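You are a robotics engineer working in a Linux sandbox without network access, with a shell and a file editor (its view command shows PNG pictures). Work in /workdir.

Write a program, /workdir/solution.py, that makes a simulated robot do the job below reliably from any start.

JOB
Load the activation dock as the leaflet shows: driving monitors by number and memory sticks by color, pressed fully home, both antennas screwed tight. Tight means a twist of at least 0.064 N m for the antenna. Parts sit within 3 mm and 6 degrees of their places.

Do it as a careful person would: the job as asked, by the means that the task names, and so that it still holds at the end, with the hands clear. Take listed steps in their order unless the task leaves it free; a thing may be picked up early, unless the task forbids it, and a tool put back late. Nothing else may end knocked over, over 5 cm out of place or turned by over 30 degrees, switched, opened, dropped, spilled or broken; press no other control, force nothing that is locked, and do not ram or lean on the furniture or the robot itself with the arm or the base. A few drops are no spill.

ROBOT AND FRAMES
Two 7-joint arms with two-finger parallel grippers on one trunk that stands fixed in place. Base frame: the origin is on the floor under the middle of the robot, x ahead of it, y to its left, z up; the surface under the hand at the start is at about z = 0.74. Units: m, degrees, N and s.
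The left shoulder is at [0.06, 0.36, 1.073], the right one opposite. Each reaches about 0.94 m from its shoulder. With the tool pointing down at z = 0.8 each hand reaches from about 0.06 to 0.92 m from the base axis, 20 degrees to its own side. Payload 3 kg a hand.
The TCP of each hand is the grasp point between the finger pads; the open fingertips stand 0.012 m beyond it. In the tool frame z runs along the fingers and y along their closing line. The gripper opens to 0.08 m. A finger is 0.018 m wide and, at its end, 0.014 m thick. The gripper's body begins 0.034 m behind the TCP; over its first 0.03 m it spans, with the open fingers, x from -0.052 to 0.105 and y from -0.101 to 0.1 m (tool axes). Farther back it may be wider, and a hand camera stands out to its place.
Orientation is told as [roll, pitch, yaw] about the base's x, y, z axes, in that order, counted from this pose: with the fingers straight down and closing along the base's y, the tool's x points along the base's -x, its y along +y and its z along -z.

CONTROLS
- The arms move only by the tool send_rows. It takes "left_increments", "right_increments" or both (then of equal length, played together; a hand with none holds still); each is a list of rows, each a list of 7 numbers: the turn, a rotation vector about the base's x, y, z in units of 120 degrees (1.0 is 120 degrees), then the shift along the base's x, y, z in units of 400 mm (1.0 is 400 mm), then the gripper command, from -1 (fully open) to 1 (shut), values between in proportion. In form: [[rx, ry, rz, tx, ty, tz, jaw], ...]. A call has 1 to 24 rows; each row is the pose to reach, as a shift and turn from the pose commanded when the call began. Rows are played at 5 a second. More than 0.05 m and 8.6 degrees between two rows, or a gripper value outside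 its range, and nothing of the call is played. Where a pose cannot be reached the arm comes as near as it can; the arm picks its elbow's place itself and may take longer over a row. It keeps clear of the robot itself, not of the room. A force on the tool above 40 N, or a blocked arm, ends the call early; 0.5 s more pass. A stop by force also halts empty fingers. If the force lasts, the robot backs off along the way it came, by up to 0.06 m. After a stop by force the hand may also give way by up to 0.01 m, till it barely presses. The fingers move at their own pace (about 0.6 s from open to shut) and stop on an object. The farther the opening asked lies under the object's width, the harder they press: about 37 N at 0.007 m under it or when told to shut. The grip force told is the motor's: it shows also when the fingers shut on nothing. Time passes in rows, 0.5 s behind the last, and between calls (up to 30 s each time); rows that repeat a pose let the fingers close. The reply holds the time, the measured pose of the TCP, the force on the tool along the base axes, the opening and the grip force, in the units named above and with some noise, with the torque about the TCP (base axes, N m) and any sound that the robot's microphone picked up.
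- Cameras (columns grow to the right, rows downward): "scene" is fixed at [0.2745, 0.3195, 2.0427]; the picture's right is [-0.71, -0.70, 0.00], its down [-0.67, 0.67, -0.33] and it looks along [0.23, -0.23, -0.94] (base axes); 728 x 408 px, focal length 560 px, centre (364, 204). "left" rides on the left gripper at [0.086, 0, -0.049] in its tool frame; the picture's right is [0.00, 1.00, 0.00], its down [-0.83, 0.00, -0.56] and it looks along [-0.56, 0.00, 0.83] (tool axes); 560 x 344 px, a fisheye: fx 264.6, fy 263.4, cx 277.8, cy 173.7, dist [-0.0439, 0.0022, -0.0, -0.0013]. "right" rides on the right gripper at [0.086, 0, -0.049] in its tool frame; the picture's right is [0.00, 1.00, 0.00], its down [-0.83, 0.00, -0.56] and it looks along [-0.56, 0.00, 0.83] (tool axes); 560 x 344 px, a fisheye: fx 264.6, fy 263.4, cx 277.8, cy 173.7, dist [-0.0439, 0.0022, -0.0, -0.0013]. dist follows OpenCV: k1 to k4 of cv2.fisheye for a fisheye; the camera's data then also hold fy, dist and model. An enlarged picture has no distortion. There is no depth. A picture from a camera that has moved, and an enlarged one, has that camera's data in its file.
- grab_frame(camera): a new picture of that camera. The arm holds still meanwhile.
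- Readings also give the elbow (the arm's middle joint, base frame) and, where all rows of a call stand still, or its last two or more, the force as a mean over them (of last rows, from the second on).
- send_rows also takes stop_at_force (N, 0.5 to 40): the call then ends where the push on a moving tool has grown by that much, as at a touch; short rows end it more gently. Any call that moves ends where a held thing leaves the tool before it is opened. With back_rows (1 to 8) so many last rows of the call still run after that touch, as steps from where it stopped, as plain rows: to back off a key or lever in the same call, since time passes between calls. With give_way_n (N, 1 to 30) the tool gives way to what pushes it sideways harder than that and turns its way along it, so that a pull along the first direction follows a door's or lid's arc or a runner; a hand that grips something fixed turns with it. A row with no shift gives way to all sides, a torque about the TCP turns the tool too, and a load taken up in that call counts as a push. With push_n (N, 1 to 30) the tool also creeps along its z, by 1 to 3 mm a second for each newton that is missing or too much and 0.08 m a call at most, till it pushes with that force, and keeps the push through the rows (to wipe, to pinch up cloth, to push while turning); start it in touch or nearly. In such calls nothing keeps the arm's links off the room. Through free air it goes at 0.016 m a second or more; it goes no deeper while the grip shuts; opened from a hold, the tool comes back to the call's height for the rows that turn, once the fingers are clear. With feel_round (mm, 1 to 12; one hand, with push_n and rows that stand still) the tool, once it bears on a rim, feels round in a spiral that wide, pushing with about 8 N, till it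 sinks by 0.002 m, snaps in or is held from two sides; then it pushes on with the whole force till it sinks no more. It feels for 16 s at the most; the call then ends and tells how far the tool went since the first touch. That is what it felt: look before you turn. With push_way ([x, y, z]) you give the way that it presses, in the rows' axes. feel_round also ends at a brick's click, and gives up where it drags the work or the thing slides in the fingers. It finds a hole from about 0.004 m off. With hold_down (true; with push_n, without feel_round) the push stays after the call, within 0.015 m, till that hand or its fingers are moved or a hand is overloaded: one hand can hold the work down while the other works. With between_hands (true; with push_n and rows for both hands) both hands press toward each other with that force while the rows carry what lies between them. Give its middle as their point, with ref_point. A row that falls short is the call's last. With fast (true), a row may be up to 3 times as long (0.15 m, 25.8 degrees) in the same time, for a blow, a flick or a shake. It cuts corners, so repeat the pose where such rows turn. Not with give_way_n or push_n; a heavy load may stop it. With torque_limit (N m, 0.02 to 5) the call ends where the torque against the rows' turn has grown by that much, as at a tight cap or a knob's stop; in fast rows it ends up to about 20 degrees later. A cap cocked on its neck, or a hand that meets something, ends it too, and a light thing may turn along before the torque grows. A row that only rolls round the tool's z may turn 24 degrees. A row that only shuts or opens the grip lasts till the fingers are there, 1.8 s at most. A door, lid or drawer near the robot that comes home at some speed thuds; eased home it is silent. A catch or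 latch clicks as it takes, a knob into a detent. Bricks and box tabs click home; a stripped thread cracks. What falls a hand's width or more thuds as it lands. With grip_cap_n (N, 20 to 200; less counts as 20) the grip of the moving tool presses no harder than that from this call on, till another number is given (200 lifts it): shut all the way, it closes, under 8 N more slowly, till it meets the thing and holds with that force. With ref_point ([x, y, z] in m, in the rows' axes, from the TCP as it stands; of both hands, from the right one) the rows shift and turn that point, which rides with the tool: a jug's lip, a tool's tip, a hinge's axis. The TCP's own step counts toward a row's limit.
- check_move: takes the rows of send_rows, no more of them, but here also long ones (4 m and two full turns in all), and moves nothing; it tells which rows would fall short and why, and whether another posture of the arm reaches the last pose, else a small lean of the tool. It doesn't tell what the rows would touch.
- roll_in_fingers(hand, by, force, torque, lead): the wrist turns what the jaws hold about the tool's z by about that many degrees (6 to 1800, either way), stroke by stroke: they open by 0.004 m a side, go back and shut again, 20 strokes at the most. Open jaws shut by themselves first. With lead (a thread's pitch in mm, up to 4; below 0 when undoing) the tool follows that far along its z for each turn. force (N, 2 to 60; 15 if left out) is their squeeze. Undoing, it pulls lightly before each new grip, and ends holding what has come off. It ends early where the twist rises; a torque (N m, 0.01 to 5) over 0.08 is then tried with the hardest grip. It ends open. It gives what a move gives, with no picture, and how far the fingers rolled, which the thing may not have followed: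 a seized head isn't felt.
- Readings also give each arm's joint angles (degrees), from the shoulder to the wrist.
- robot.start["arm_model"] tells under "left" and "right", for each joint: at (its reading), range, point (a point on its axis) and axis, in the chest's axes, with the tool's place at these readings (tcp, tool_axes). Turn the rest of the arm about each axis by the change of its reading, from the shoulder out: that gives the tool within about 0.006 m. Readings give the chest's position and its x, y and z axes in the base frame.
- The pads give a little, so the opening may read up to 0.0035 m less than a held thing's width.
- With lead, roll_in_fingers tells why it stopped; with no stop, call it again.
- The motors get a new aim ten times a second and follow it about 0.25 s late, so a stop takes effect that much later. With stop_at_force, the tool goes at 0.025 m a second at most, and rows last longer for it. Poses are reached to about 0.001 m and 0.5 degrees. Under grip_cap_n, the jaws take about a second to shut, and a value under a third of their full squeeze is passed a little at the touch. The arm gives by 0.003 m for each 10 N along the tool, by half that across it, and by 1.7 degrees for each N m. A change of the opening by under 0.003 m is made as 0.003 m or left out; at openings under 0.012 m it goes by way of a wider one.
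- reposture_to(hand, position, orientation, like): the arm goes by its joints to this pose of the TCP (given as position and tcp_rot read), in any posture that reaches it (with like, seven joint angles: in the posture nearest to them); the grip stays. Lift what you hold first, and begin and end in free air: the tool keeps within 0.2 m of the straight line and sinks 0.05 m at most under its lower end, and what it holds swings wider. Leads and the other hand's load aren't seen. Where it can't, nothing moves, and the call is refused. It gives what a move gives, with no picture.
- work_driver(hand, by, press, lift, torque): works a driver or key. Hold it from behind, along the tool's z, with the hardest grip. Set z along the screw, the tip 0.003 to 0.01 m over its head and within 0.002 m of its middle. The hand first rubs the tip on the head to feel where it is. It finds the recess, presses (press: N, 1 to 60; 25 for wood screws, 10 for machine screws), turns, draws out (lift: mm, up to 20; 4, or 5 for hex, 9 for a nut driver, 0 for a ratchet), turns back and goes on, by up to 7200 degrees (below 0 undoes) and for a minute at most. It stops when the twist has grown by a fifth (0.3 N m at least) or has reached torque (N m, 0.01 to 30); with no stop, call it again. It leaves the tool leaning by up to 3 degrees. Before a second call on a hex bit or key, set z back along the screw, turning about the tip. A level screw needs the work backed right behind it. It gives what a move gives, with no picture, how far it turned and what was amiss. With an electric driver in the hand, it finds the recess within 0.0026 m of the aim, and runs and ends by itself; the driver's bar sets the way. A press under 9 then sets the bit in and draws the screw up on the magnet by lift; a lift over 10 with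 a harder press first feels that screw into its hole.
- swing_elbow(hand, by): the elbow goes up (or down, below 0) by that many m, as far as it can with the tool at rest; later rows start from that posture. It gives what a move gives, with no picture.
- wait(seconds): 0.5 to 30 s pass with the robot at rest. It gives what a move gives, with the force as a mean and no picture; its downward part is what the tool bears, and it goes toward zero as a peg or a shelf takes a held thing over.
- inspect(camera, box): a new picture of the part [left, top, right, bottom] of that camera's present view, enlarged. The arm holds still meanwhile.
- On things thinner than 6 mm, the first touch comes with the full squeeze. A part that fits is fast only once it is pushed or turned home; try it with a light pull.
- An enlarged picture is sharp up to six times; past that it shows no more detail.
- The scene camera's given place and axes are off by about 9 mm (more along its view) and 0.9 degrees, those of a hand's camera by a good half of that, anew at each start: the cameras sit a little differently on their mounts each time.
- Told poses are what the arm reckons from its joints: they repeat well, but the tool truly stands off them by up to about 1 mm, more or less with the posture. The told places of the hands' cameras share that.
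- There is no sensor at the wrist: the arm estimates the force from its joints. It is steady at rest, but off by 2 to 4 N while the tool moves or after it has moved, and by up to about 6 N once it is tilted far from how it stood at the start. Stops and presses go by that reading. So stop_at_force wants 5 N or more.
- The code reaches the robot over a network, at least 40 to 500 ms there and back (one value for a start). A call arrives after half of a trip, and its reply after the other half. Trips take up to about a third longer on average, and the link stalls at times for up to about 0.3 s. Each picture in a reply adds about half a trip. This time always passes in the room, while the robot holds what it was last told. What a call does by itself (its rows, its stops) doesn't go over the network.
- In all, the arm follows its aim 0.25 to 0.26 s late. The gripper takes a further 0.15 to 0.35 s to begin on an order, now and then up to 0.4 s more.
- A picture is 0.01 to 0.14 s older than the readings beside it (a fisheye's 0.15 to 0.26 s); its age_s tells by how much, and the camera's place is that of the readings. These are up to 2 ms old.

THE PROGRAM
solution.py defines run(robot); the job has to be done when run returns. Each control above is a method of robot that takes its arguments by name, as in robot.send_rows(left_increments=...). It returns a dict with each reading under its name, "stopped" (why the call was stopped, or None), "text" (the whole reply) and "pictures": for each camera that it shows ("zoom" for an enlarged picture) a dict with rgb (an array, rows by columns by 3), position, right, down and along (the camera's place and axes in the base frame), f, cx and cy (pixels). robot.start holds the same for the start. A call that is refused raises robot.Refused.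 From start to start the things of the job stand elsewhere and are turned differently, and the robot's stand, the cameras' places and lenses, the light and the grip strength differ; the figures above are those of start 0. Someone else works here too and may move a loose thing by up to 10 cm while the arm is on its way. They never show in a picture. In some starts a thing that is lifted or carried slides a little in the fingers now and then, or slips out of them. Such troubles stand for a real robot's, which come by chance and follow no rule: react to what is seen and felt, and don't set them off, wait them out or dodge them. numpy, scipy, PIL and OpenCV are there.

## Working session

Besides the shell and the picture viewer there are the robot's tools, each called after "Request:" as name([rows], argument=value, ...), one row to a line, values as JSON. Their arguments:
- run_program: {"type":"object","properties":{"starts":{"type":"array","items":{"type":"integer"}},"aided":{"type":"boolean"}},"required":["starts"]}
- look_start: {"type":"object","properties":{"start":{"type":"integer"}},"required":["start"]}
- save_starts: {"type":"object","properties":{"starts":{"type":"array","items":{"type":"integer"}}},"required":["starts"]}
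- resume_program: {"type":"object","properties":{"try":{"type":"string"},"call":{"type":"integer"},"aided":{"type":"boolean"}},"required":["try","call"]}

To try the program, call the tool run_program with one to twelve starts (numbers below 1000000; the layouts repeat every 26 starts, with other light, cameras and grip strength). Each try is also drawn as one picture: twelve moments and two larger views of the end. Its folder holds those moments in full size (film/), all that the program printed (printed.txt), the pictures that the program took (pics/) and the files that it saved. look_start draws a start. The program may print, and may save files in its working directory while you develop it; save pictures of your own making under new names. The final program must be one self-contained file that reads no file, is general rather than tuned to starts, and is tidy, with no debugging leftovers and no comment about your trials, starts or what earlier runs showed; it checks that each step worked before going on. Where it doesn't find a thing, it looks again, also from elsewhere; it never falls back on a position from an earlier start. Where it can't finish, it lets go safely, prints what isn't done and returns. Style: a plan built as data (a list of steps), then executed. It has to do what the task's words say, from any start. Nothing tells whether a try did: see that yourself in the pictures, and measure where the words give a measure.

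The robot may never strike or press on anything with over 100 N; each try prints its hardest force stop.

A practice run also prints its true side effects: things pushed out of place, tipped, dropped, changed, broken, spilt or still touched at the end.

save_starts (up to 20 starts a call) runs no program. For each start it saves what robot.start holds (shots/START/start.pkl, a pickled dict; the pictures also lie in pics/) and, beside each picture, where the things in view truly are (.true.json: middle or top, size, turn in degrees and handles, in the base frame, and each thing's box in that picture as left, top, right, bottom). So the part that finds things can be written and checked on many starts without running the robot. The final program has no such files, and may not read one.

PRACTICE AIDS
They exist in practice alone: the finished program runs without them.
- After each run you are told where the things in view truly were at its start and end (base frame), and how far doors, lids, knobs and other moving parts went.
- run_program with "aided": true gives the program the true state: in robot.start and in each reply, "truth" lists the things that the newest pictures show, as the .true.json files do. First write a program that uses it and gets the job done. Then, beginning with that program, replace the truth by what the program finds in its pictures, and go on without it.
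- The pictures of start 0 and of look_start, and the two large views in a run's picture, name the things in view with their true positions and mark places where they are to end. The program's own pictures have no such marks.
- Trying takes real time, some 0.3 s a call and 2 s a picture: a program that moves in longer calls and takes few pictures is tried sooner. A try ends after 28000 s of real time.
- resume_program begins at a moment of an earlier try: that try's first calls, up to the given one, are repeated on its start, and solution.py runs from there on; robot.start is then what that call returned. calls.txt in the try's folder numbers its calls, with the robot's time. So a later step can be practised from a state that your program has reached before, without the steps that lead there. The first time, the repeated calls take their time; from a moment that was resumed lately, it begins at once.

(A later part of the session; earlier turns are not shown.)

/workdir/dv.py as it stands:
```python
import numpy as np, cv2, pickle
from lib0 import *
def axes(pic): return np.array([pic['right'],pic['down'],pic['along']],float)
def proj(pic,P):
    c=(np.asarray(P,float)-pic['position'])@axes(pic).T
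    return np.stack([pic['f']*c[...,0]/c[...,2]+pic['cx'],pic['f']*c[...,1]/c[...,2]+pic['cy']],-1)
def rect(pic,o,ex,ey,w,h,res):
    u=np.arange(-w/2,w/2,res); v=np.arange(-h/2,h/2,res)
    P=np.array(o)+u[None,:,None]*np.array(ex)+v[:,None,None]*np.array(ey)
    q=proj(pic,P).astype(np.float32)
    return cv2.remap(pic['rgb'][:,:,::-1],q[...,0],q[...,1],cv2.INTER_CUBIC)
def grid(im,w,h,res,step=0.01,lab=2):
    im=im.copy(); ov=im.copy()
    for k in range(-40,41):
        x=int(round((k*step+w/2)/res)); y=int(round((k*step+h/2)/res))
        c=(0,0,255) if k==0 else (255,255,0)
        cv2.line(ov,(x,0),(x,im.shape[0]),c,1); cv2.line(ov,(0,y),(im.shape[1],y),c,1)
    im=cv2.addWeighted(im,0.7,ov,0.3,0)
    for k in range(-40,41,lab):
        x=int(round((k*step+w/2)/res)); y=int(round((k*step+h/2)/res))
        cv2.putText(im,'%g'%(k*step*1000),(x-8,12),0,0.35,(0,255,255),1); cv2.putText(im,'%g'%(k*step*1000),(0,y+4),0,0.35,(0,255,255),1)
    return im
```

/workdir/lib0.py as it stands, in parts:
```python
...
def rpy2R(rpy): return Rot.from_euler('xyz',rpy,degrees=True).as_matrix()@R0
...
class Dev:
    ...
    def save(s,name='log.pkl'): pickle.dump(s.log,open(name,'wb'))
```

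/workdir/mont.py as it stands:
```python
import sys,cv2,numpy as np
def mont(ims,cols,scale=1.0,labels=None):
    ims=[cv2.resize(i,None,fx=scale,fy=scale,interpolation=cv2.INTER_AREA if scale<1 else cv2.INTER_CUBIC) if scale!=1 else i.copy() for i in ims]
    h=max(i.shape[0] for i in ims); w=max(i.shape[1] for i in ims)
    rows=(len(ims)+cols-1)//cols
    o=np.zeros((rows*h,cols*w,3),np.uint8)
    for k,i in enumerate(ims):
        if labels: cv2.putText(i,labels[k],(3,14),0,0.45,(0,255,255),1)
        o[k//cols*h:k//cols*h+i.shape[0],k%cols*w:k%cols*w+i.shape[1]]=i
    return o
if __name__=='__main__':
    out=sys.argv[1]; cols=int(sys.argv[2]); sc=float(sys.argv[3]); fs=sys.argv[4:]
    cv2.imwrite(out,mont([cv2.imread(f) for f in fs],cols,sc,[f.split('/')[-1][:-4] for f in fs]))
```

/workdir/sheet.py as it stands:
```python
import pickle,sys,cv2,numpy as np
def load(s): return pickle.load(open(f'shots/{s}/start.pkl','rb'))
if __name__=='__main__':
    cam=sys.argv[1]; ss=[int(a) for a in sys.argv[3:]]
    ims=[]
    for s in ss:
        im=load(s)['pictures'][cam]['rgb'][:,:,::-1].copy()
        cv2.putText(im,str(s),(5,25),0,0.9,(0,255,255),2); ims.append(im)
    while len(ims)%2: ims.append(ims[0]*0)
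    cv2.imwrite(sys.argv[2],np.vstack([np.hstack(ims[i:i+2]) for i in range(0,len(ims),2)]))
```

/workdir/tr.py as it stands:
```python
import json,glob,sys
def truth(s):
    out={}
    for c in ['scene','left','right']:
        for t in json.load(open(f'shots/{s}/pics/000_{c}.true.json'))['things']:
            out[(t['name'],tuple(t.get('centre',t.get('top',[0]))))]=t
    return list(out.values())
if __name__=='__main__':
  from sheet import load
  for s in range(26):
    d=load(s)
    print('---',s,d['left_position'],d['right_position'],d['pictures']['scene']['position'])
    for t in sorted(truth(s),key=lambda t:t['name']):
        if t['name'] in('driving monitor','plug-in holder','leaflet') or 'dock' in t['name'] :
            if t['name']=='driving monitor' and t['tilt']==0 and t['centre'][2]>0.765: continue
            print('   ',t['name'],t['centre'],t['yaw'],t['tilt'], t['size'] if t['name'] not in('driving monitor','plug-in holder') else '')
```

```bash
cd /workdir; cut -c1-420 runs/007_start5/printed.txt; P=runs/007_start5/pics; python3 mont.py v/a.png 4 0.65 $(ls $P/*zoom.png | head -7);  python3 mont.py v/b.png 4 0.7 $(ls $P/*zoom.png | tail -10)
```

```text
{'stopped': None, 'text': 'left hand would fall short: row 2, 3 (row 2: the arm is stretched; short by 0.119 m and 0.0 degrees; no clear posture reaches the last pose from here)', 'left hand would fall short': 'row 2, 3 (row 2: the arm is stretched; short by 0.119 m and 0.0 degrees; no clear posture reaches the last pose from here)', 'truth': [{'name': 'driving monitor', 'centre': [0.484, -0.14, 0.752], 'size': [0.04
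{'stopped': None, 'text': 'left hand would fall short: row 2 (row 2: joint 7 at its end (1 is at the shoulder); short by 0.0 m and 45.0 degrees; another posture of the arm reaches the last pose)', 'left hand would fall short': 'row 2 (row 2: joint 7 at its end (1 is at the shoulder); short by 0.0 m and 45.0 degrees; another posture of the arm reaches the last pose)', 'truth': [{'name': 'driving monitor', 'centre': [0
{'stopped': None, 'text': 'every row is in reach', 'every row is in reach': '', 'truth': [{'name': 'driving monitor', 'centre': [0.484, -0.14, 0.752], 'size': [0.046, 0.024, 0.04], 'yaw': 87.0, 'tilt': 90, 'foot_top_z': [0.74, 0.764]}, {'name': 'driving monitor', 'centre': [0.714, 0.273, 0.768], 'size': [0.046, 0.024, 0.04], 'yaw': 64.0, 'tilt': 0, 'foot_top_z': [0.748, 0.788]}, {'name': 'driving monitor', 'centre': 
189.14680552482605
```

View /workdir/v/a.png

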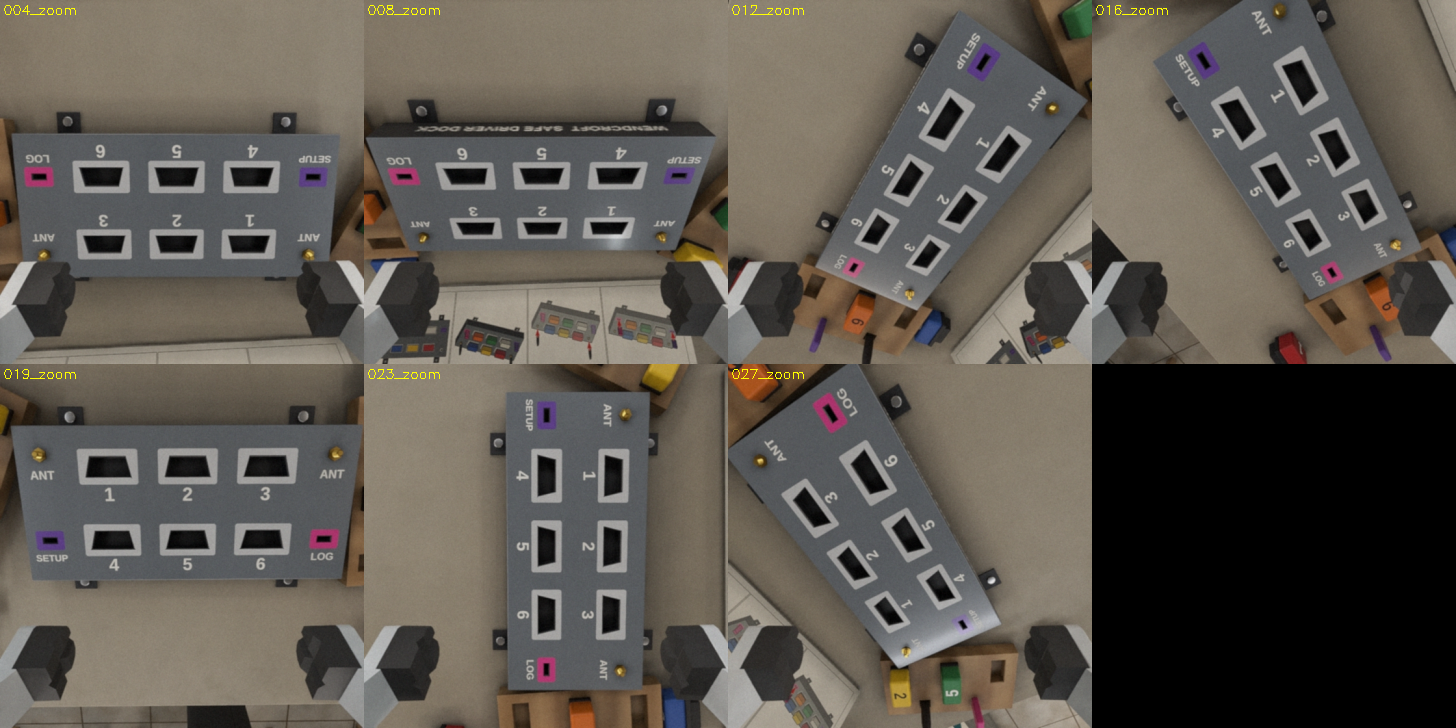

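View /workdir/v/b.png

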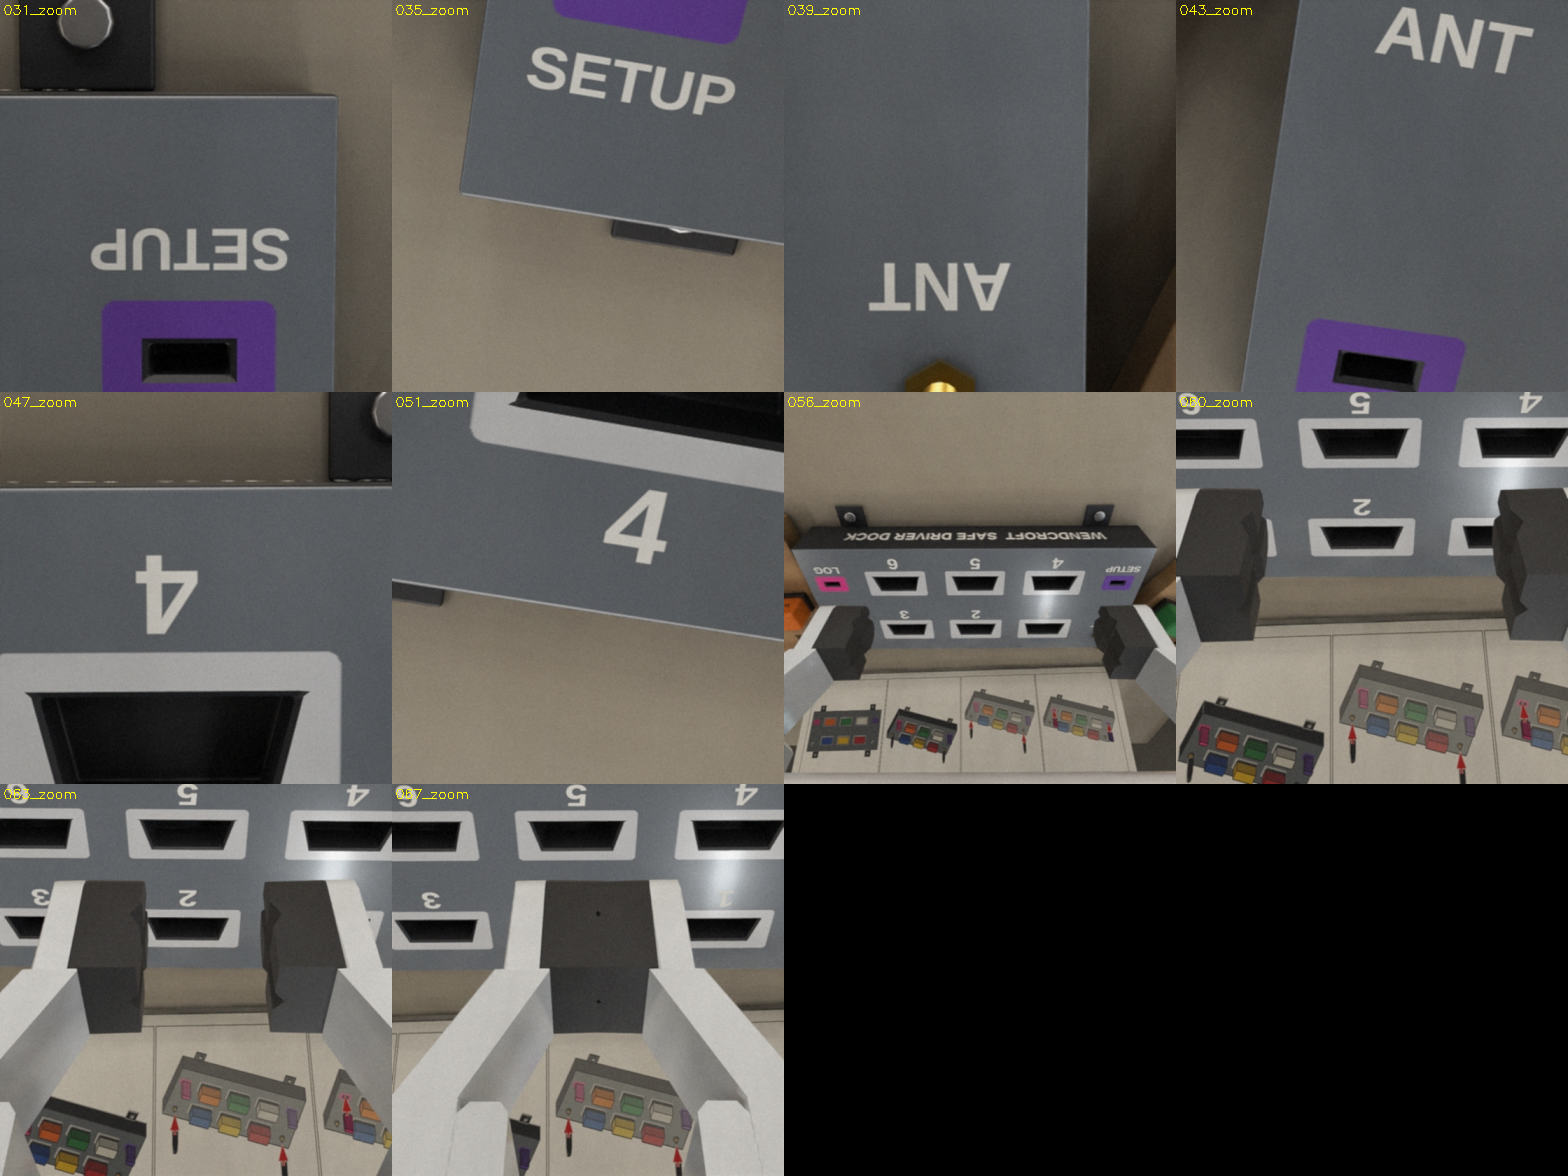

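```bash
cd /workdir; cat > ba.py <<'E'
from dv import *
from scipy.optimize import least_squares
from scipy.ndimage import map_coordinates
L=[l for l in pickle.load(open('runs/007_start5/log.pkl','rb')) if l['tag']=='dock']
def cam(pic,he):
    A=axes(pic); U,_,V=np.linalg.svd(A); A=U@V
    return np.array(pic['position'])+A.T@he[:3], Rot.from_rotvec(he[3:]).as_matrix().T@A
def pr(pic,he,P):
    p,A=cam(pic,he); c=(P-p)@A.T
    return np.stack([pic['f']*c[...,0]/c[...,2]+pic['cx'],pic['f']*c[...,1]/c[...,2]+pic['cy']],-1)
def back(pic,he,q,z):
    p,A=cam(pic,he); d=np.array([(q[0]-pic['cx'])/pic['f'],(q[1]-pic['cy'])/pic['f'],1])@A
    return p+d*(z-p[2])/d[2]
def W(x,P):
    return P@Rot.from_euler('z',x[3]).as_matrix().T+x[:3]
if __name__=='__main__':
  obs=[]
  for l in L:
    pic=l['pic']; g=pic['rgb'].min(2).astype(np.float32)
    m=(cv2.GaussianBlur(g,(0,0),1)<45).astype(np.uint8)
    n,lab,st,ce=cv2.connectedComponentsWithStats(m)
    pts=[]
    for i in range(1,n):
        P=back(pic,np.zeros(6),ce[i],0.776)
        if 300<st[i,4]<3000 and abs(P[0]-0.63)<0.06 and abs(P[1]-0.1)<0.1: pts.append((P,ce[i]))
    print(np.round([p[0][:2] for p in pts],3).tolist())
    if len(pts)==6:
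        pts.sort(key=lambda p:p[0][0]); a=sorted(pts[:3],key=lambda p:p[0][1])+sorted(pts[3:],key=lambda p:p[0][1])
        obs.append((pic,np.array([p[1] for p in a])))
  def res(x):
    P=np.array([[sx*x[10]/2,sy*x[11],0] for sx in(-1,1) for sy in(-1,0,1)])
    return np.concatenate([(pr(pic,x[:6],W(x[6:10],P))-q).ravel() for pic,q in obs])
  r=least_squares(res,np.r_[np.zeros(6),0.63,0.1,0.776,0,0.063,0.068])
  print(len(obs),np.round(r.x,4),r.fun.std())
  np.save('v/ba.npy',r.x)
  x=r.x; pic=dict(L[5]['pic']); p,A=cam(pic,x[:6]); pic.update(position=p,right=A[0],down=A[1],along=A[2])
  R=Rot.from_euler('z',x[9]).as_matrix()
  cv2.imwrite('v/a.png',grid(rect(pic,x[6:9],-R[:,1],-R[:,0],0.33,0.2,0.00022),0.33,0.2,0.00022,lab=1))
E
python3 ba.py
```

```text
[[0.596, 0.027], [0.596, 0.096], [0.596, 0.166], [0.662, 0.027], [0.661, 0.096], [0.661, 0.166]]
[[0.594, 0.165], [0.594, 0.027], [0.594, 0.096], [0.66, 0.027], [0.659, 0.096], [0.66, 0.165]]
[[0.598, 0.17], [0.663, 0.17], [0.598, 0.101], [0.663, 0.101], [0.598, 0.031], [0.664, 0.031]]
[[0.669, 0.169], [0.604, 0.169], [0.669, 0.1], [0.603, 0.1], [0.669, 0.031], [0.603, 0.031]]
[[0.671, 0.164], [0.67, 0.095], [0.67, 0.026], [0.605, 0.095], [0.605, 0.026], [0.605, 0.164]]
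[[0.601, 0.169], [0.666, 0.169], [0.601, 0.1], [0.666, 0.1], [0.601, 0.03], [0.667, 0.03]]
[[0.597, 0.022], [0.662, 0.022], [0.597, 0.091], [0.662, 0.091], [0.597, 0.16], [0.663, 0.16]]
7 [-0.0027  0.0054 -0.002   0.0039  0.008  -0.0081  0.6338  0.0958  0.774
  0.009   0.0666  0.0707] 0.27973895906272545
```

View /workdir/v/a.png

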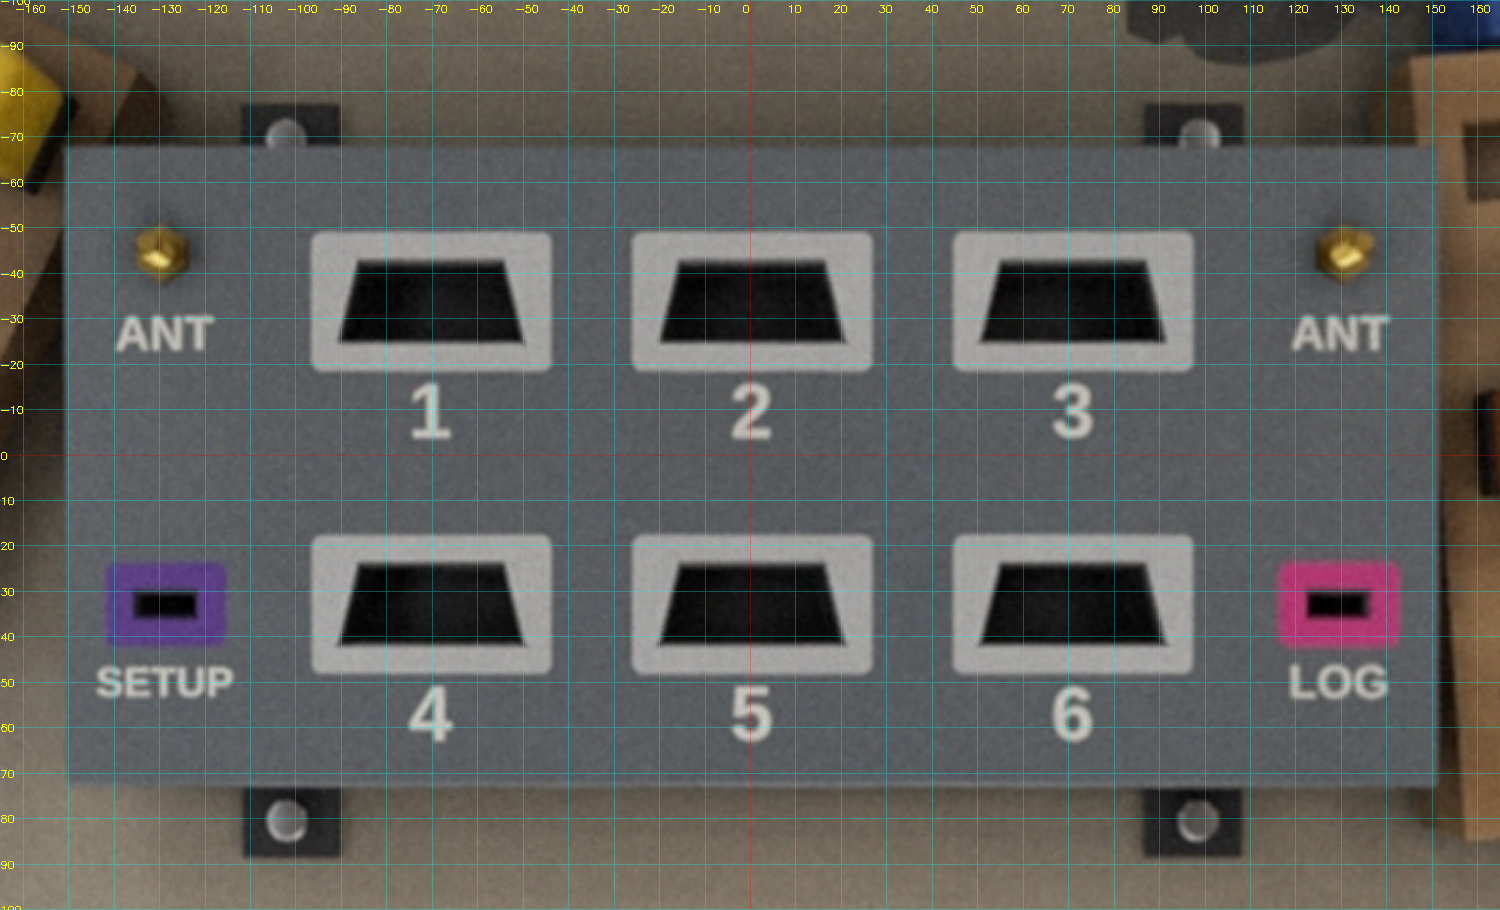

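```bash
cd /workdir; cat > docks.py <<'E'
from dv import *
from sheet import load
from mont import mont
import json
def projf(pic,P):
    c=(np.asarray(P,float)-pic['position'])@axes(pic).T
    if 'dist' not in pic: return proj(pic,P)
    r=np.hypot(c[...,0],c[...,1])+1e-12; t=np.arctan2(r,c[...,2]); k=pic['dist']
    td=t*(1+k[0]*t**2+k[1]*t**4+k[2]*t**6+k[3]*t**8)
    return np.stack([pic['f']*td*c[...,0]/r+pic['cx'],pic['fy']*td*c[...,1]/r+pic['cy']],-1)
res=0.002
xs=np.arange(1.05,0.35,-res); ys=np.arange(0.55,-0.55,-res)
def top(pic,z):
    P=np.stack(np.broadcast_arrays(xs[:,None],ys[None,:],z),-1)
    q=projf(pic,P).astype(np.float32)
    return cv2.remap(pic['rgb'],q[...,0],q[...,1],cv2.INTER_LINEAR)
def templ(a):
    u=np.arange(-60,61)*res; v=np.arange(-34,35)*res
    X=u[None,:]*np.cos(a)-v[:,None]*np.sin(a); Y=-u[None,:]*np.sin(a)-v[:,None]*np.cos(a)
    t=np.full(X.shape,0.45,np.float32)
    for sx in(-.07,0,.07):
        for sy in(-.033,.033):
            t[(abs(X-sx)<.026)&(abs(Y-sy)<.015)]=1; t[(abs(X-sx)<.018-(Y-sy)*.22)&(abs(Y-sy)<.009)]=0
    return cv2.GaussianBlur(t,(0,0),0.7)
if __name__=='__main__':
  out={}; ims=[]
  for s in range(26):
    d=load(s); best=(0,)
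    for c in('scene','left','right'):
        im=top(d['pictures'][c],0.776); g=im.mean(2).astype(np.float32)
        for a in range(-14,15,1):
            m=cv2.matchTemplate(g,templ(np.radians(a)),cv2.TM_CCOEFF_NORMED); i,j=np.unravel_index(m.argmax(),m.shape)
            if m[i,j]>best[0]: best=(m[i,j],c,xs[i+34],ys[j+60],a)
    sc,c,x,y,a=best; out[s]=(x,y,a)
    R=Rot.from_euler('z',a-90,degrees=True).as_matrix()[:2,:2]
    def reach(px,py,h): return np.linalg.norm(np.array([x,y])+R@[px,py]-[0.06,0.36*h])
    print(s,c,'%.2f x %.3f y %.3f a %d'%(sc,x,y,a),' studs %.3f %.3f  s1 %.3f s2 %.3f/%.3f s3 %.3f'%(reach(-.128,.044,1),reach(.128,.044,-1),reach(-.07,.033,1),reach(0,.033,1),reach(0,.033,-1),reach(.07,.033,-1)),'LOG by left %.3f SETUP by right %.3f'%(reach(.128,-.033,1),reach(-.128,-.033,-1)))
  json.dump(out,open('docks.json','w'))
E
python3 docks.py
```

```text
0 left 0.83 x 0.686 y 0.086 a 1  studs 0.683 0.744  s1 0.689 s2 0.713/0.796 s3 0.760 LOG by left 0.719 SETUP by right 0.823
1 scene 0.88 x 0.712 y -0.060 a 1  studs 0.752 0.719  s1 0.768 s2 0.803/0.748 s3 0.724 LOG by left 0.829 SETUP by right 0.750
2 left 0.87 x 0.678 y 0.052 a -1  studs 0.688 0.718  s1 0.694 s2 0.720/0.770 s3 0.734 LOG by left 0.727 SETUP by right 0.798
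3 left 0.88 x 0.768 y 0.048 a 1  studs 0.772 0.805  s1 0.778 s2 0.804/0.846 s3 0.816 LOG by left 0.808 SETUP by right 0.860
4 left 0.87 x 0.632 y 0.038 a 0  studs 0.646 0.673  s1 0.655 s2 0.685/0.724 s3 0.688 LOG by left 0.702 SETUP by right 0.753
5 scene 0.91 x 0.622 y 0.096 a 0  studs 0.621 0.689  s1 0.626 s2 0.651/0.750 s3 0.709 LOG by left 0.658 SETUP by right 0.788
6 left 0.93 x 0.634 y 0.050 a 1  studs 0.642 0.682  s1 0.651 s2 0.681/0.733 s3 0.697 LOG by left 0.698 SETUP by right 0.761
7 scene 1.00 x 0.420 y -0.424 a 13  studs 0.749 0.467  s1 0.802 s2 0.870/0.396 s3 0.427 LOG by left 0.983 SETUP by right 0.304
8 scene 1.00 x 0.532 y -0.408 a -14  studs 0.852 0.517  s1 0.879 s2 0.925/0.507 s3 0.503 LOG by left 0.974 SETUP by right 0.478
9 left 1.00 x 0.436 y 0.196 a -12  studs 0.448 0.576  s1 0.435 s2 0.443/0.684 s3 0.621 LOG by left 0.425 SETUP by right 0.781
10 left 0.92 x 0.738 y -0.008 a 0  studs 0.761 0.756  s1 0.771 s2 0.801/0.793 s3 0.765 LOG by left 0.814 SETUP by right 0.804
11 left 1.00 x 0.440 y 0.112 a -14  studs 0.473 0.517  s1 0.468 s2 0.485/0.621 s3 0.559 LOG by left 0.483 SETUP by right 0.713
12 scene 1.00 x 0.524 y -0.384 a -14  studs 0.829 0.502  s1 0.855 s2 0.901/0.497 s3 0.489 LOG by left 0.949 SETUP by right 0.475
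13 scene 0.91 x 0.640 y -0.004 a 1  studs 0.665 0.667  s1 0.679 s2 0.713/0.709 s3 0.678 LOG by left 0.738 SETUP by right 0.728
14 scene 0.88 x 0.670 y -0.040 a 0  studs 0.708 0.682  s1 0.723 s2 0.757/0.718 s3 0.690 LOG by left 0.782 SETUP by right 0.731
15 left 1.00 x 0.420 y 0.224 a -14  studs 0.434 0.583  s1 0.416 s2 0.418/0.697 s3 0.632 LOG by left 0.390 SETUP by right 0.801
16 scene 0.90 x 0.730 y 0.004 a 1  studs 0.747 0.754  s1 0.758 s2 0.788/0.792 s3 0.763 LOG by left 0.802 SETUP by right 0.803
17 left 0.88 x 0.686 y 0.042 a 1  studs 0.694 0.726  s1 0.703 s2 0.731/0.772 s3 0.739 LOG by left 0.744 SETUP by right 0.793
18 scene 0.88 x 0.632 y 0.046 a 0  studs 0.643 0.676  s1 0.652 s2 0.682/0.729 s3 0.692 LOG by left 0.697 SETUP by right 0.759
19 left 1.00 x 0.422 y 0.180 a -12  studs 0.436 0.555  s1 0.426 s2 0.436/0.663 s3 0.600 LOG by left 0.425 SETUP by right 0.761
20 left 0.90 x 0.724 y -0.010 a 1  studs 0.746 0.744  s1 0.757 s2 0.789/0.780 s3 0.752 LOG by left 0.806 SETUP by right 0.789
21 scene 0.91 x 0.688 y 0.008 a 1  studs 0.706 0.716  s1 0.717 s2 0.749/0.757 s3 0.726 LOG by left 0.767 SETUP by right 0.773
22 left 1.00 x 0.458 y -0.364 a -14  studs 0.771 0.433  s1 0.800 s2 0.849/0.430 s3 0.421 LOG by left 0.905 SETUP by right 0.417
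23 left 1.00 x 0.422 y -0.380 a -13  studs 0.761 0.407  s1 0.793 s2 0.845/0.395 s3 0.390 LOG by left 0.909 SETUP by right 0.376
24 scene 0.91 x 0.734 y 0.096 a 0  studs 0.731 0.789  s1 0.733 s2 0.755/0.841 s3 0.806 LOG by left 0.751 SETUP by right 0.867
25 left 1.00 x 0.426 y 0.182 a -14  studs 0.444 0.555  s1 0.431 s2 0.439/0.666 s3 0.602 LOG by left 0.422 SETUP by right 0.767
```

```bash
cd /workdir; sed -i 's/g=im.mean(2).astype(np.float32)/g=(im.mean(2)+np.random.randn(*im.shape[:2])*3).astype(np.float32)/' docks.py; python3 docks.py | awk '$1==7||$1==8||$1==9||$1==11||$1==12||$1==15||$1==19||$1==22||$1==23||$1==25'; python3 -c "
from tr import *
for s in range(26):
    T=truth(s); H=[t for t in T if t['name']=='plug-in holder']
    import numpy as np
    o=[]
    for t in T:
        if t['name'] in('memory stick','antenna') or (t['name']=='driving monitor' and t['centre'][2]>0.765):
            h=min(H,key=lambda h:np.hypot(*(np.array(h['centre'])-t['centre'])[:2])); a=np.radians(h['yaw']); d=np.array(t['centre'])-h['centre']
            o.append('%s%s(%d,%d,%d,%d)'%('L' if h['centre'][1]>0 else 'R',t['name'][0],round(1000*(d[0]*np.cos(a)+d[1]*np.sin(a))),round(1000*(-d[0]*np.sin(a)+d[1]*np.cos(a))),(t['yaw']-h['yaw'])%360,t['tilt']))
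    if s<9 or s>21: print(s,' '.join(sorted(o)))
"; python3 - <<'E'
import sys; sys.path.insert(0,'/workdir')
from docks import *
ims=[]
for s in (6,7,12,20,21,22,23,25,16):
    d=load(s); ims.append(top(d['pictures']['scene'],0.755)[:,:,::-1])
cv2.imwrite('/workdir/v/a.png',mont(ims,3,0.9,[str(s) for s in (6,7,12,20,21,22,23,25,16)]))
E
```

```text
7 scene 0.88 x 0.716 y 0.024 a 1  studs 0.728 0.748  s1 0.737 s2 0.766/0.789 s3 0.759 LOG by left 0.779 SETUP by right 0.804
8 left 0.87 x 0.686 y 0.086 a 1  studs 0.683 0.744  s1 0.689 s2 0.713/0.796 s3 0.760 LOG by left 0.719 SETUP by right 0.823
9 left 0.91 x 0.726 y 0.094 a -1  studs 0.726 0.779  s1 0.727 s2 0.748/0.833 s3 0.796 LOG by left 0.743 SETUP by right 0.862
11 left 0.88 x 0.684 y 0.044 a 0  studs 0.694 0.723  s1 0.702 s2 0.729/0.771 s3 0.737 LOG by left 0.739 SETUP by right 0.795
12 scene 0.89 x 0.788 y 0.130 a -1  studs 0.781 0.850  s1 0.779 s2 0.795/0.905 s3 0.868 LOG by left 0.780 SETUP by right 0.932
15 scene 0.87 x 0.624 y 0.042 a 0  studs 0.637 0.667  s1 0.646 s2 0.676/0.720 s3 0.683 LOG by left 0.693 SETUP by right 0.750
19 scene 0.92 x 0.726 y -0.044 a 0  studs 0.762 0.734  s1 0.775 s2 0.807/0.767 s3 0.741 LOG by left 0.827 SETUP by right 0.773
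22 scene 0.87 x 0.724 y -0.056 a -1  studs 0.767 0.727  s1 0.780 s2 0.812/0.760 s3 0.734 LOG by left 0.831 SETUP by right 0.767
23 scene 0.87 x 0.772 y 0.040 a 0  studs 0.780 0.803  s1 0.786 s2 0.811/0.846 s3 0.815 LOG by left 0.813 SETUP by right 0.860
25 scene 0.88 x 0.634 y 0.028 a 0  studs 0.651 0.670  s1 0.661 s2 0.692/0.720 s3 0.685 LOG by left 0.710 SETUP by right 0.748
0 La(-34,35,0,0) Ld(22,1,0,0) Lm(-33,-35,0,0) Ra(33,35,0,0) Rd(-22,1,0,0) Rd(-23,-65,0,0) Rm(33,-35,0,0)
1 La(-33,35,0,0) Ld(22,0,0,0) Ld(22,65,180,0) Lm(-34,-35,0,0) Ra(33,35,0,0) Rd(-22,0,0,0) Rm(33,-35,0,0)
2 La(-33,34,0,0) Ld(22,0,0,0) Ld(22,65,180,0) Lm(-32,-36,0,0) Ra(33,34,0,0) Rd(-22,-1,0,0) Rm(33,-36,0,0)
3 La(-34,35,0,0) Ld(21,-1,0,0) Ld(22,65,180,0) Lm(-34,-35,0,0) Ra(33,35,0,0) Rd(-22,0,0,0) Rm(33,-35,0,0)
4 La(-33,34,0,0) Lm(-33,-36,0,0) Ra(33,35,0,0) Rd(-21,0,0,0) Rm(33,-36,0,0)
5 La(-33,35,0,0) Ld(22,0,0,0) Ld(22,65,180,0) Lm(-33,-35,0,0) Ra(34,36,0,0) Rd(-22,1,0,0) Rm(34,-34,0,0)
6 La(-33,36,0,0) Ld(21,0,0,0) Lm(-34,-35,0,0) Ra(33,35,0,0) Rd(-21,0,0,0) Rm(33,-34,0,0)
7 La(-34,35,0,0) Ld(22,0,0,0) Lm(-33,-35,0,0) Ra(33,35,0,0) Rd(-22,0,0,0) Rm(33,-35,0,0)
8 La(-32,35,0,0) Ld(22,0,0,0) Lm(-33,-34,0,0) Ra(33,35,0,0) Rd(-22,0,0,0) Rm(33,-35,0,0)
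22 Ra(-458,-209,33,0) Ra(33,35,0,0) Rd(-22,65,0,0) Rd(-23,0,0,0) Rd(-394,-209,33,0) Rd(-429,-154,213,0) Rm(-420,-268,33,0) Rm(32,-35,0,0)
23 Ra(-538,-118,5,0) Ra(33,35,0,0) Rd(-22,65,0,0) Rd(-480,-148,5,0) Rm(-532,-188,5,0) Rm(33,-35,0,0)
24 La(-33,35,0,0) Ld(21,-1,0,0) Lm(-34,-35,0,0) Ra(34,35,0,0) Rd(-22,0,0,0) Rm(32,-35,0,0)
25 La(-34,34,0,0) Ld(22,0,0,0) Lm(-33,-35,0,0) Ra(33,35,0,0) Rd(-22,1,0,0) Rm(34,-34,0,0)
```

View /workdir/v/a.png

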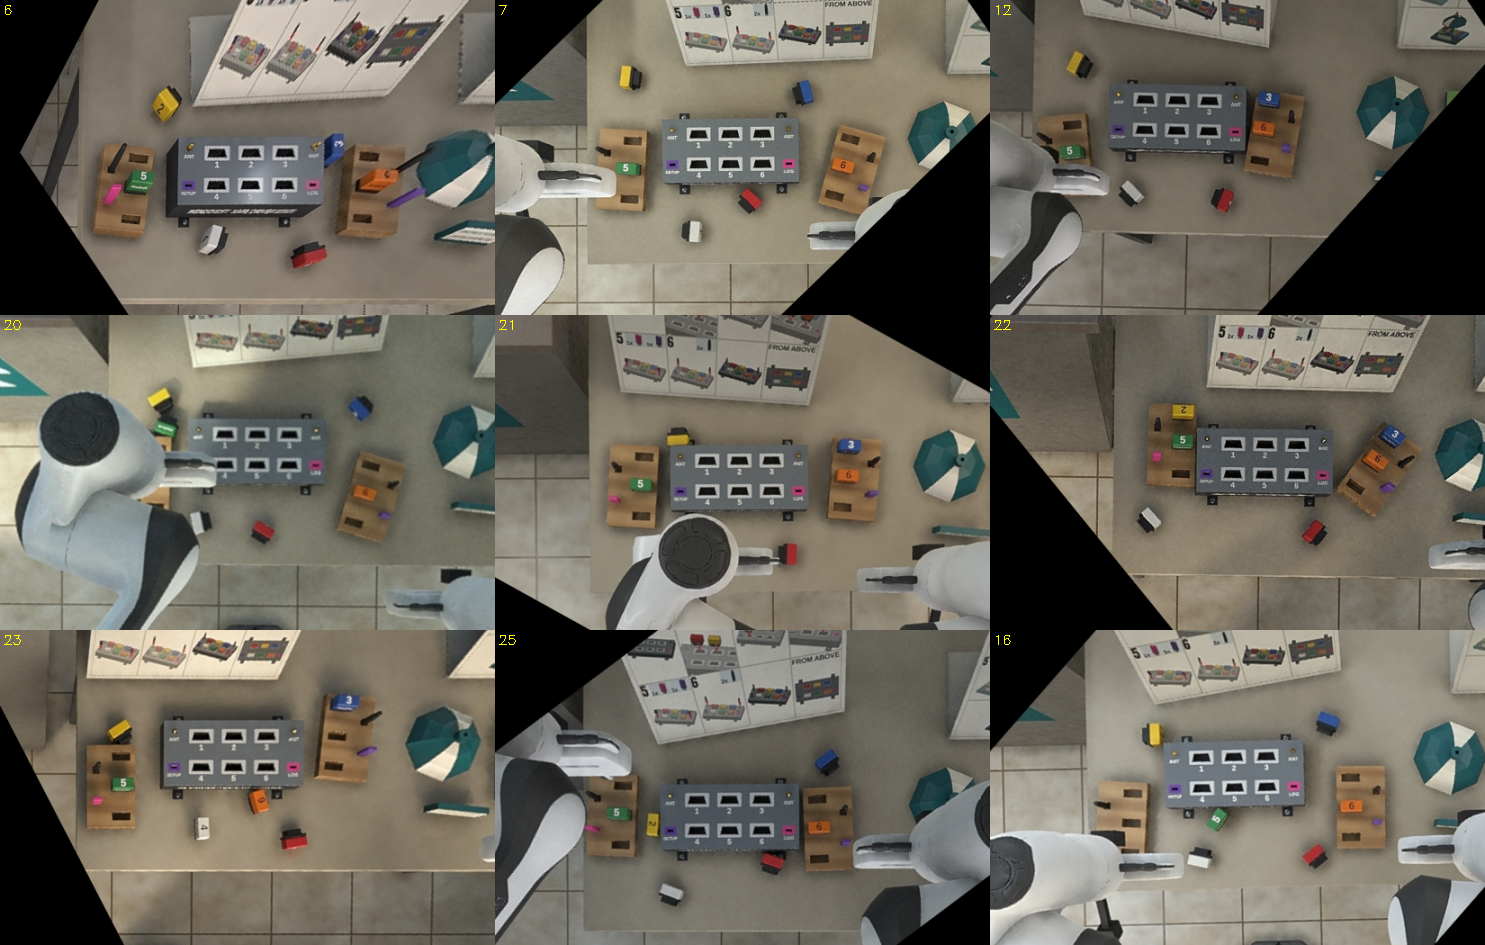

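```bash
cd /workdir; mkdir -p src; cat > src/a_geom.py <<'E'
"""Load the activation dock: six driving monitors, two memory sticks, two antennas.

The hand cameras are calibrated on the dock. Every part is found by fitting its shape to
close-up pictures, and every grasp is chosen for reach and for clearance from all known things.
Lengths are in metres, angles in degrees, poses are 4 x 4 matrices in the base frame.
"""
import itertools
from dataclasses import dataclass, field

import cv2
import numpy as np
from scipy.spatial import ConvexHull
from scipy.spatial.transform import Rotation

# ---------------------------------------------------------------- geometry

MM = 0.001
X, Y, Z = np.eye(3)


def unit(v):
    return v / np.maximum(np.linalg.norm(v, axis=-1, keepdims=True), 1e-12)


def turn(axis, degrees):
    return Rotation.from_rotvec(unit(np.asarray(axis, float)) * np.radians(degrees)).as_matrix()


def pose(position=(0, 0, 0), rotation=np.eye(3)):
    result = np.eye(4)
    result[:3, :3], result[:3, 3] = rotation, position
    return result


def inverse(frame):
    return pose(-frame[:3, :3].T @ frame[:3, 3], frame[:3, :3].T)


def apply(frame, points):
    return np.asarray(points, float) @ frame[:3, :3].T + frame[:3, 3]


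def shifted(frame, shift):
    return pose(frame[:3, 3] + shift, frame[:3, :3])


def turned(frame, axis, degrees, about=None):
    """The frame turned about a base-frame axis through its origin, or through `about`."""
    about = frame[:3, 3] if about is None else about
    rotation = turn(axis, degrees)
    return pose(about + rotation @ (frame[:3, 3] - about), rotation @ frame[:3, :3])


def nudged(frame, step):
    """The frame after a small shift (step[:3]) and turn (step[3:], radians) about its origin."""
    return pose(frame[:3, 3] + step[:3], Rotation.from_rotvec(step[3:]).as_matrix() @ frame[:3, :3])


def difference(frame, reference):
    """The step that nudges `reference` onto `frame`."""
    rotation = Rotation.from_matrix(frame[:3, :3] @ reference[:3, :3].T)
    return np.r_[frame[:3, 3] - reference[:3, 3], rotation.as_rotvec()]


def gap(frame, reference):
    """Distance and angle between two poses."""
    step = difference(frame, reference)
    return np.linalg.norm(step[:3]), np.degrees(np.linalg.norm(step[3:]))


def angle_between(a, b):
    return np.degrees(np.arccos(np.clip(unit(a) @ unit(b), -1, 1)))


def heading(v):
    return np.degrees(np.arctan2(v[1], v[0]))


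def wrapped(degrees):
    return (degrees + 180) % 360 - 180


class Piece:
    """A convex solid: the hull of some corners (given in mm), rounded off by a radius."""

    def __init__(self, corners, radius=0.0, colour=None):
        self.corners = np.array(corners, float) * MM
        self.radius = radius * MM
        self.colour = colour
        self.planes = np.unique(ConvexHull(self.corners).equations.round(7), axis=0)
        self.planes[:, 3] -= self.radius

    def distance(self, points):
        """How far each point lies outside (a lower bound; below 0 inside)."""
        return (points @ self.planes[:, :3].T + self.planes[:, 3]).max(axis=-1)

    def crossing(self, eye, points, margin=0.0):
        """Where the rays from the eye to the points enter, in ray lengths; inf where they miss."""
        height = self.planes[:, :3] @ eye + self.planes[:, 3] - margin
        slope = (points - eye) @ self.planes[:, :3].T
        at = -height / np.where(np.abs(slope) < 1e-12, 1e-12, slope)
        enter = np.where(slope < 0, at, -np.inf).max(axis=1)
        leave = np.where(slope >= 0, at, np.inf).min(axis=1)
        return np.where((enter < leave) & (leave > 0), enter, np.inf)

    def outline(self, eye, spacing):
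        """Points along the silhouette seen from the eye, with their outward normals."""
        middle = self.corners.mean(axis=0)
        along = unit(middle - eye)
        across = unit(np.cross(along, np.eye(3)[np.argmin(np.abs(along))]))
        local = (self.corners - eye) @ np.array([across, np.cross(along, across), along]).T
        flat = (1000 * local[:, :2] / local[:, 2:]).astype(np.float32)
        ring = self.corners[cv2.convexHull(flat, returnPoints=False)[:, 0]]
        points, normals = [np.empty((0, 3))], [np.empty((0, 3))]
        for a, b in zip(ring, np.roll(ring, -1, axis=0)):
            normal = np.cross(a - eye, b - eye)
            count = int(round(np.linalg.norm(normal) / np.linalg.norm(a - eye) / spacing))
            normal = unit(normal) * np.sign(normal @ (a - middle))
            share = (np.arange(count)[:, None] + 0.5) / max(count, 1)
            points.append(a + share * (b - a) + self.radius * normal)
            normals.append(np.tile(normal, (count, 1)))
        return np.vstack(points), np.vstack(normals)


def block(xs, ys, zs, radius=0.0, colour=None):
    spans = [(low + radius, high - radius) for low, high in (xs, ys, zs)]
    return Piece(list(itertools.product(*spans)), radius, colour)


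def lathe(levels, colour=None, sides=16):
    """A solid of revolution about z from (z, radius) pairs."""
    angles = np.arange(sides) * 2 * np.pi / sides
    return Piece([(r * np.cos(a), r * np.sin(a), z) for z, r in levels for a in angles], 0, colour)
E
cat > fitdims.py <<'E'
exec(open('src/a_geom.py').read())
import pickle
from dv import axes, rpy2R
from scipy.optimize import least_squares
from mont import mont
L=[l for l in pickle.load(open('runs/006_start3/log.pkl','rb')) if l['tag']=='red']
def shape(d):
    r,zb,cx,cy,zc,zt,pw,pn,py,ch,bx,by=d
    plug=[(s*w,y,z) for s in(-1,1) for w,y in((pw,-py),(pn,py)) for z in(zc,-20+ch)]+[(s*(w-ch*0.7),y-np.sign(y)*ch*0.7,-20) for s in(-1,1) for w,y in((pw,-py),(pn,py))]
    return [block((-bx,bx),(-by,by),(zb,20),r,'red'),block((-cx,cx),(-cy,cy),(zc,zt),0.7,'black'),Piece(plug,0,'black')]
d=np.array([2.5,-2,23,12,-8,-2,19,15,8,1.2,23,12.])
def cam(l,m):
    R=rpy2R(l['rd']['left_tcp_rot']); A=axes(l['pic']); U,_,V=np.linalg.svd(A); A=U@V
    return l['pic']['position']+R@m[:3], A@Rotation.from_rotvec(R@m[3:]).as_matrix().T
def pr(l,m,P):
    p,A=cam(l,m); c=(P-p)@A.T; pic=l['pic']
    return np.stack([pic['f']*c[...,0]/c[...,2]+pic['cx'],pic['f']*c[...,1]/c[...,2]+pic['cy']],-1)
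T=pose([0.649,-0.072,0.752],turn(Z,-158)@turn(X,90))
m=np.zeros(6)
# blob-centre init
def cen(l):
    im=l['pic']['rgb'].astype(float); k=im[...,0]>2.2*im[...,1]; y,x=np.nonzero(k); return np.array([x.mean(),y.mean()])
r=least_squares(lambda x:np.r_[np.concatenate([pr(l,np.r_[x[:3],0,0,0],apply(T,[0,0,0.009])+np.r_[x[3:],0])-cen(l) for l in L[1:]]),x[:3]*1000],np.zeros(5)); m[:3]=r.x[:3]; T[:2,3]+=r.x[3:]; print(r.x)
imgs=[cv2.GaussianBlur(l['pic']['rgb'].astype(np.float32),(0,0),1) for l in L]
def samples(T,m,d,l):
    eye=apply(inverse(T),cam(l,m)[0]); S=shape(d); P=[];N=[];K=[]
    for k,p in enumerate(S):
        a,n=p.outline(eye,0.001); ok=np.ones(len(a),bool)
        for q in S:
            if q is not p:
                c=q.crossing(eye,a+0.0003*n); ok&=~((c<1)|((c<9)&(q.colour==p.colour)))
        P.append(a[ok]);N.append(n[ok]);K+= [k]*ok.sum()
    return np.vstack(P),np.vstack(N),np.array(K)
for it,rng in enumerate([3,3,2,2,1,1,.6,.6,.5,.5,.5]):
    J=[];b=[]
    for l,im in zip(L,imgs):
        P,N,K=samples(T,m,d,l); Pw=apply(T,P); Nw=N@T[:3,:3].T; s=np.linspace(-rng,rng,61)*MM
        q=pr(l,m,Pw[:,None]+s[None,:,None]*Nw[:,None]).astype(np.float32)
        v=cv2.remap(im,q[...,0],q[...,1],cv2.INTER_LINEAR); g=np.linalg.norm(np.gradient(v,axis=1),axis=2)
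        ok=((q>2)&(q<557)).all((1,2)); off=s[g.argmax(1)]
        eye=cam(l,m)[0]; R=rpy2R(l['rd']['left_tcp_rot'])
        Jd=[]
        for i in range(len(d)):
            e=d.copy(); e[i]+=0.05; A,B=shape(d),shape(e)
            sup=lambda S:np.array([(S[k].corners@n).max()+S[k].radius for k,n in zip(K,N)])
            Jd.append((sup(B)-sup(A))/0.05)
        Jo=np.c_[Nw,np.cross(Pw-T[:3,3],Nw)]; Jm=-np.c_[Nw@R,np.cross(Pw-eye,Nw)@R]
        J.append(np.c_[Jo,Jm,np.array(Jd).T][ok]); b.append(off[ok])
    J=np.vstack(J); b=np.concatenate(b); w=np.ones(len(b))
    pri=np.r_[np.full(6,1e-3),np.full(3,1e-2),np.full(3,2e-2),np.full(len(d),1e-4 if it>3 else 1)]; pri[-2]=1
    for k in range(6):
        x=np.linalg.lstsq(np.vstack([J*w[:,None],np.diag(pri)]),np.r_[b*w,np.zeros(len(pri))],rcond=None)[0]; e=J@x-b; w=1/np.sqrt(1+(e/(rng*MM*0.2))**2)
    T=nudged(T,x[:6]); m+=x[6:12]; d+=x[12:]
print(np.round(d,2),np.round(m,4),T.round(4),np.median(abs(e)))
o=[]
for l in L[1:]:
    im=l['pic']['rgb'][:,:,::-1].copy()
    for q in pr(l,m,apply(T,samples(T,m,d,l)[0])): cv2.circle(im,(int(round(q[0])),int(round(q[1]))),1,(0,255,0),-1)
    o.append(im)
cv2.imwrite('v/a.png',mont(o,2,0.8))
E
python3 fitdims.py
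```

```text
[-0.00365989 -0.00211436 -0.00262755 -0.00128121  0.00098558]
[ 3.02 -1.86 22.88 12.19 -7.91 -1.83 18.99 14.99  8.19  1.3  23.   11.61] [-0.005  -0.0035  0.0027 -0.012  -0.0182  0.0014] [[-9.245e-01 -1.000e-04 -3.812e-01  6.485e-01]
 [-3.812e-01  1.500e-03  9.245e-01 -7.160e-02]
 [ 5.000e-04  1.000e+00 -1.400e-03  7.511e-01]
 [ 0.000e+00  0.000e+00  0.000e+00  1.000e+00]] 5.7000141819679755e-05
```

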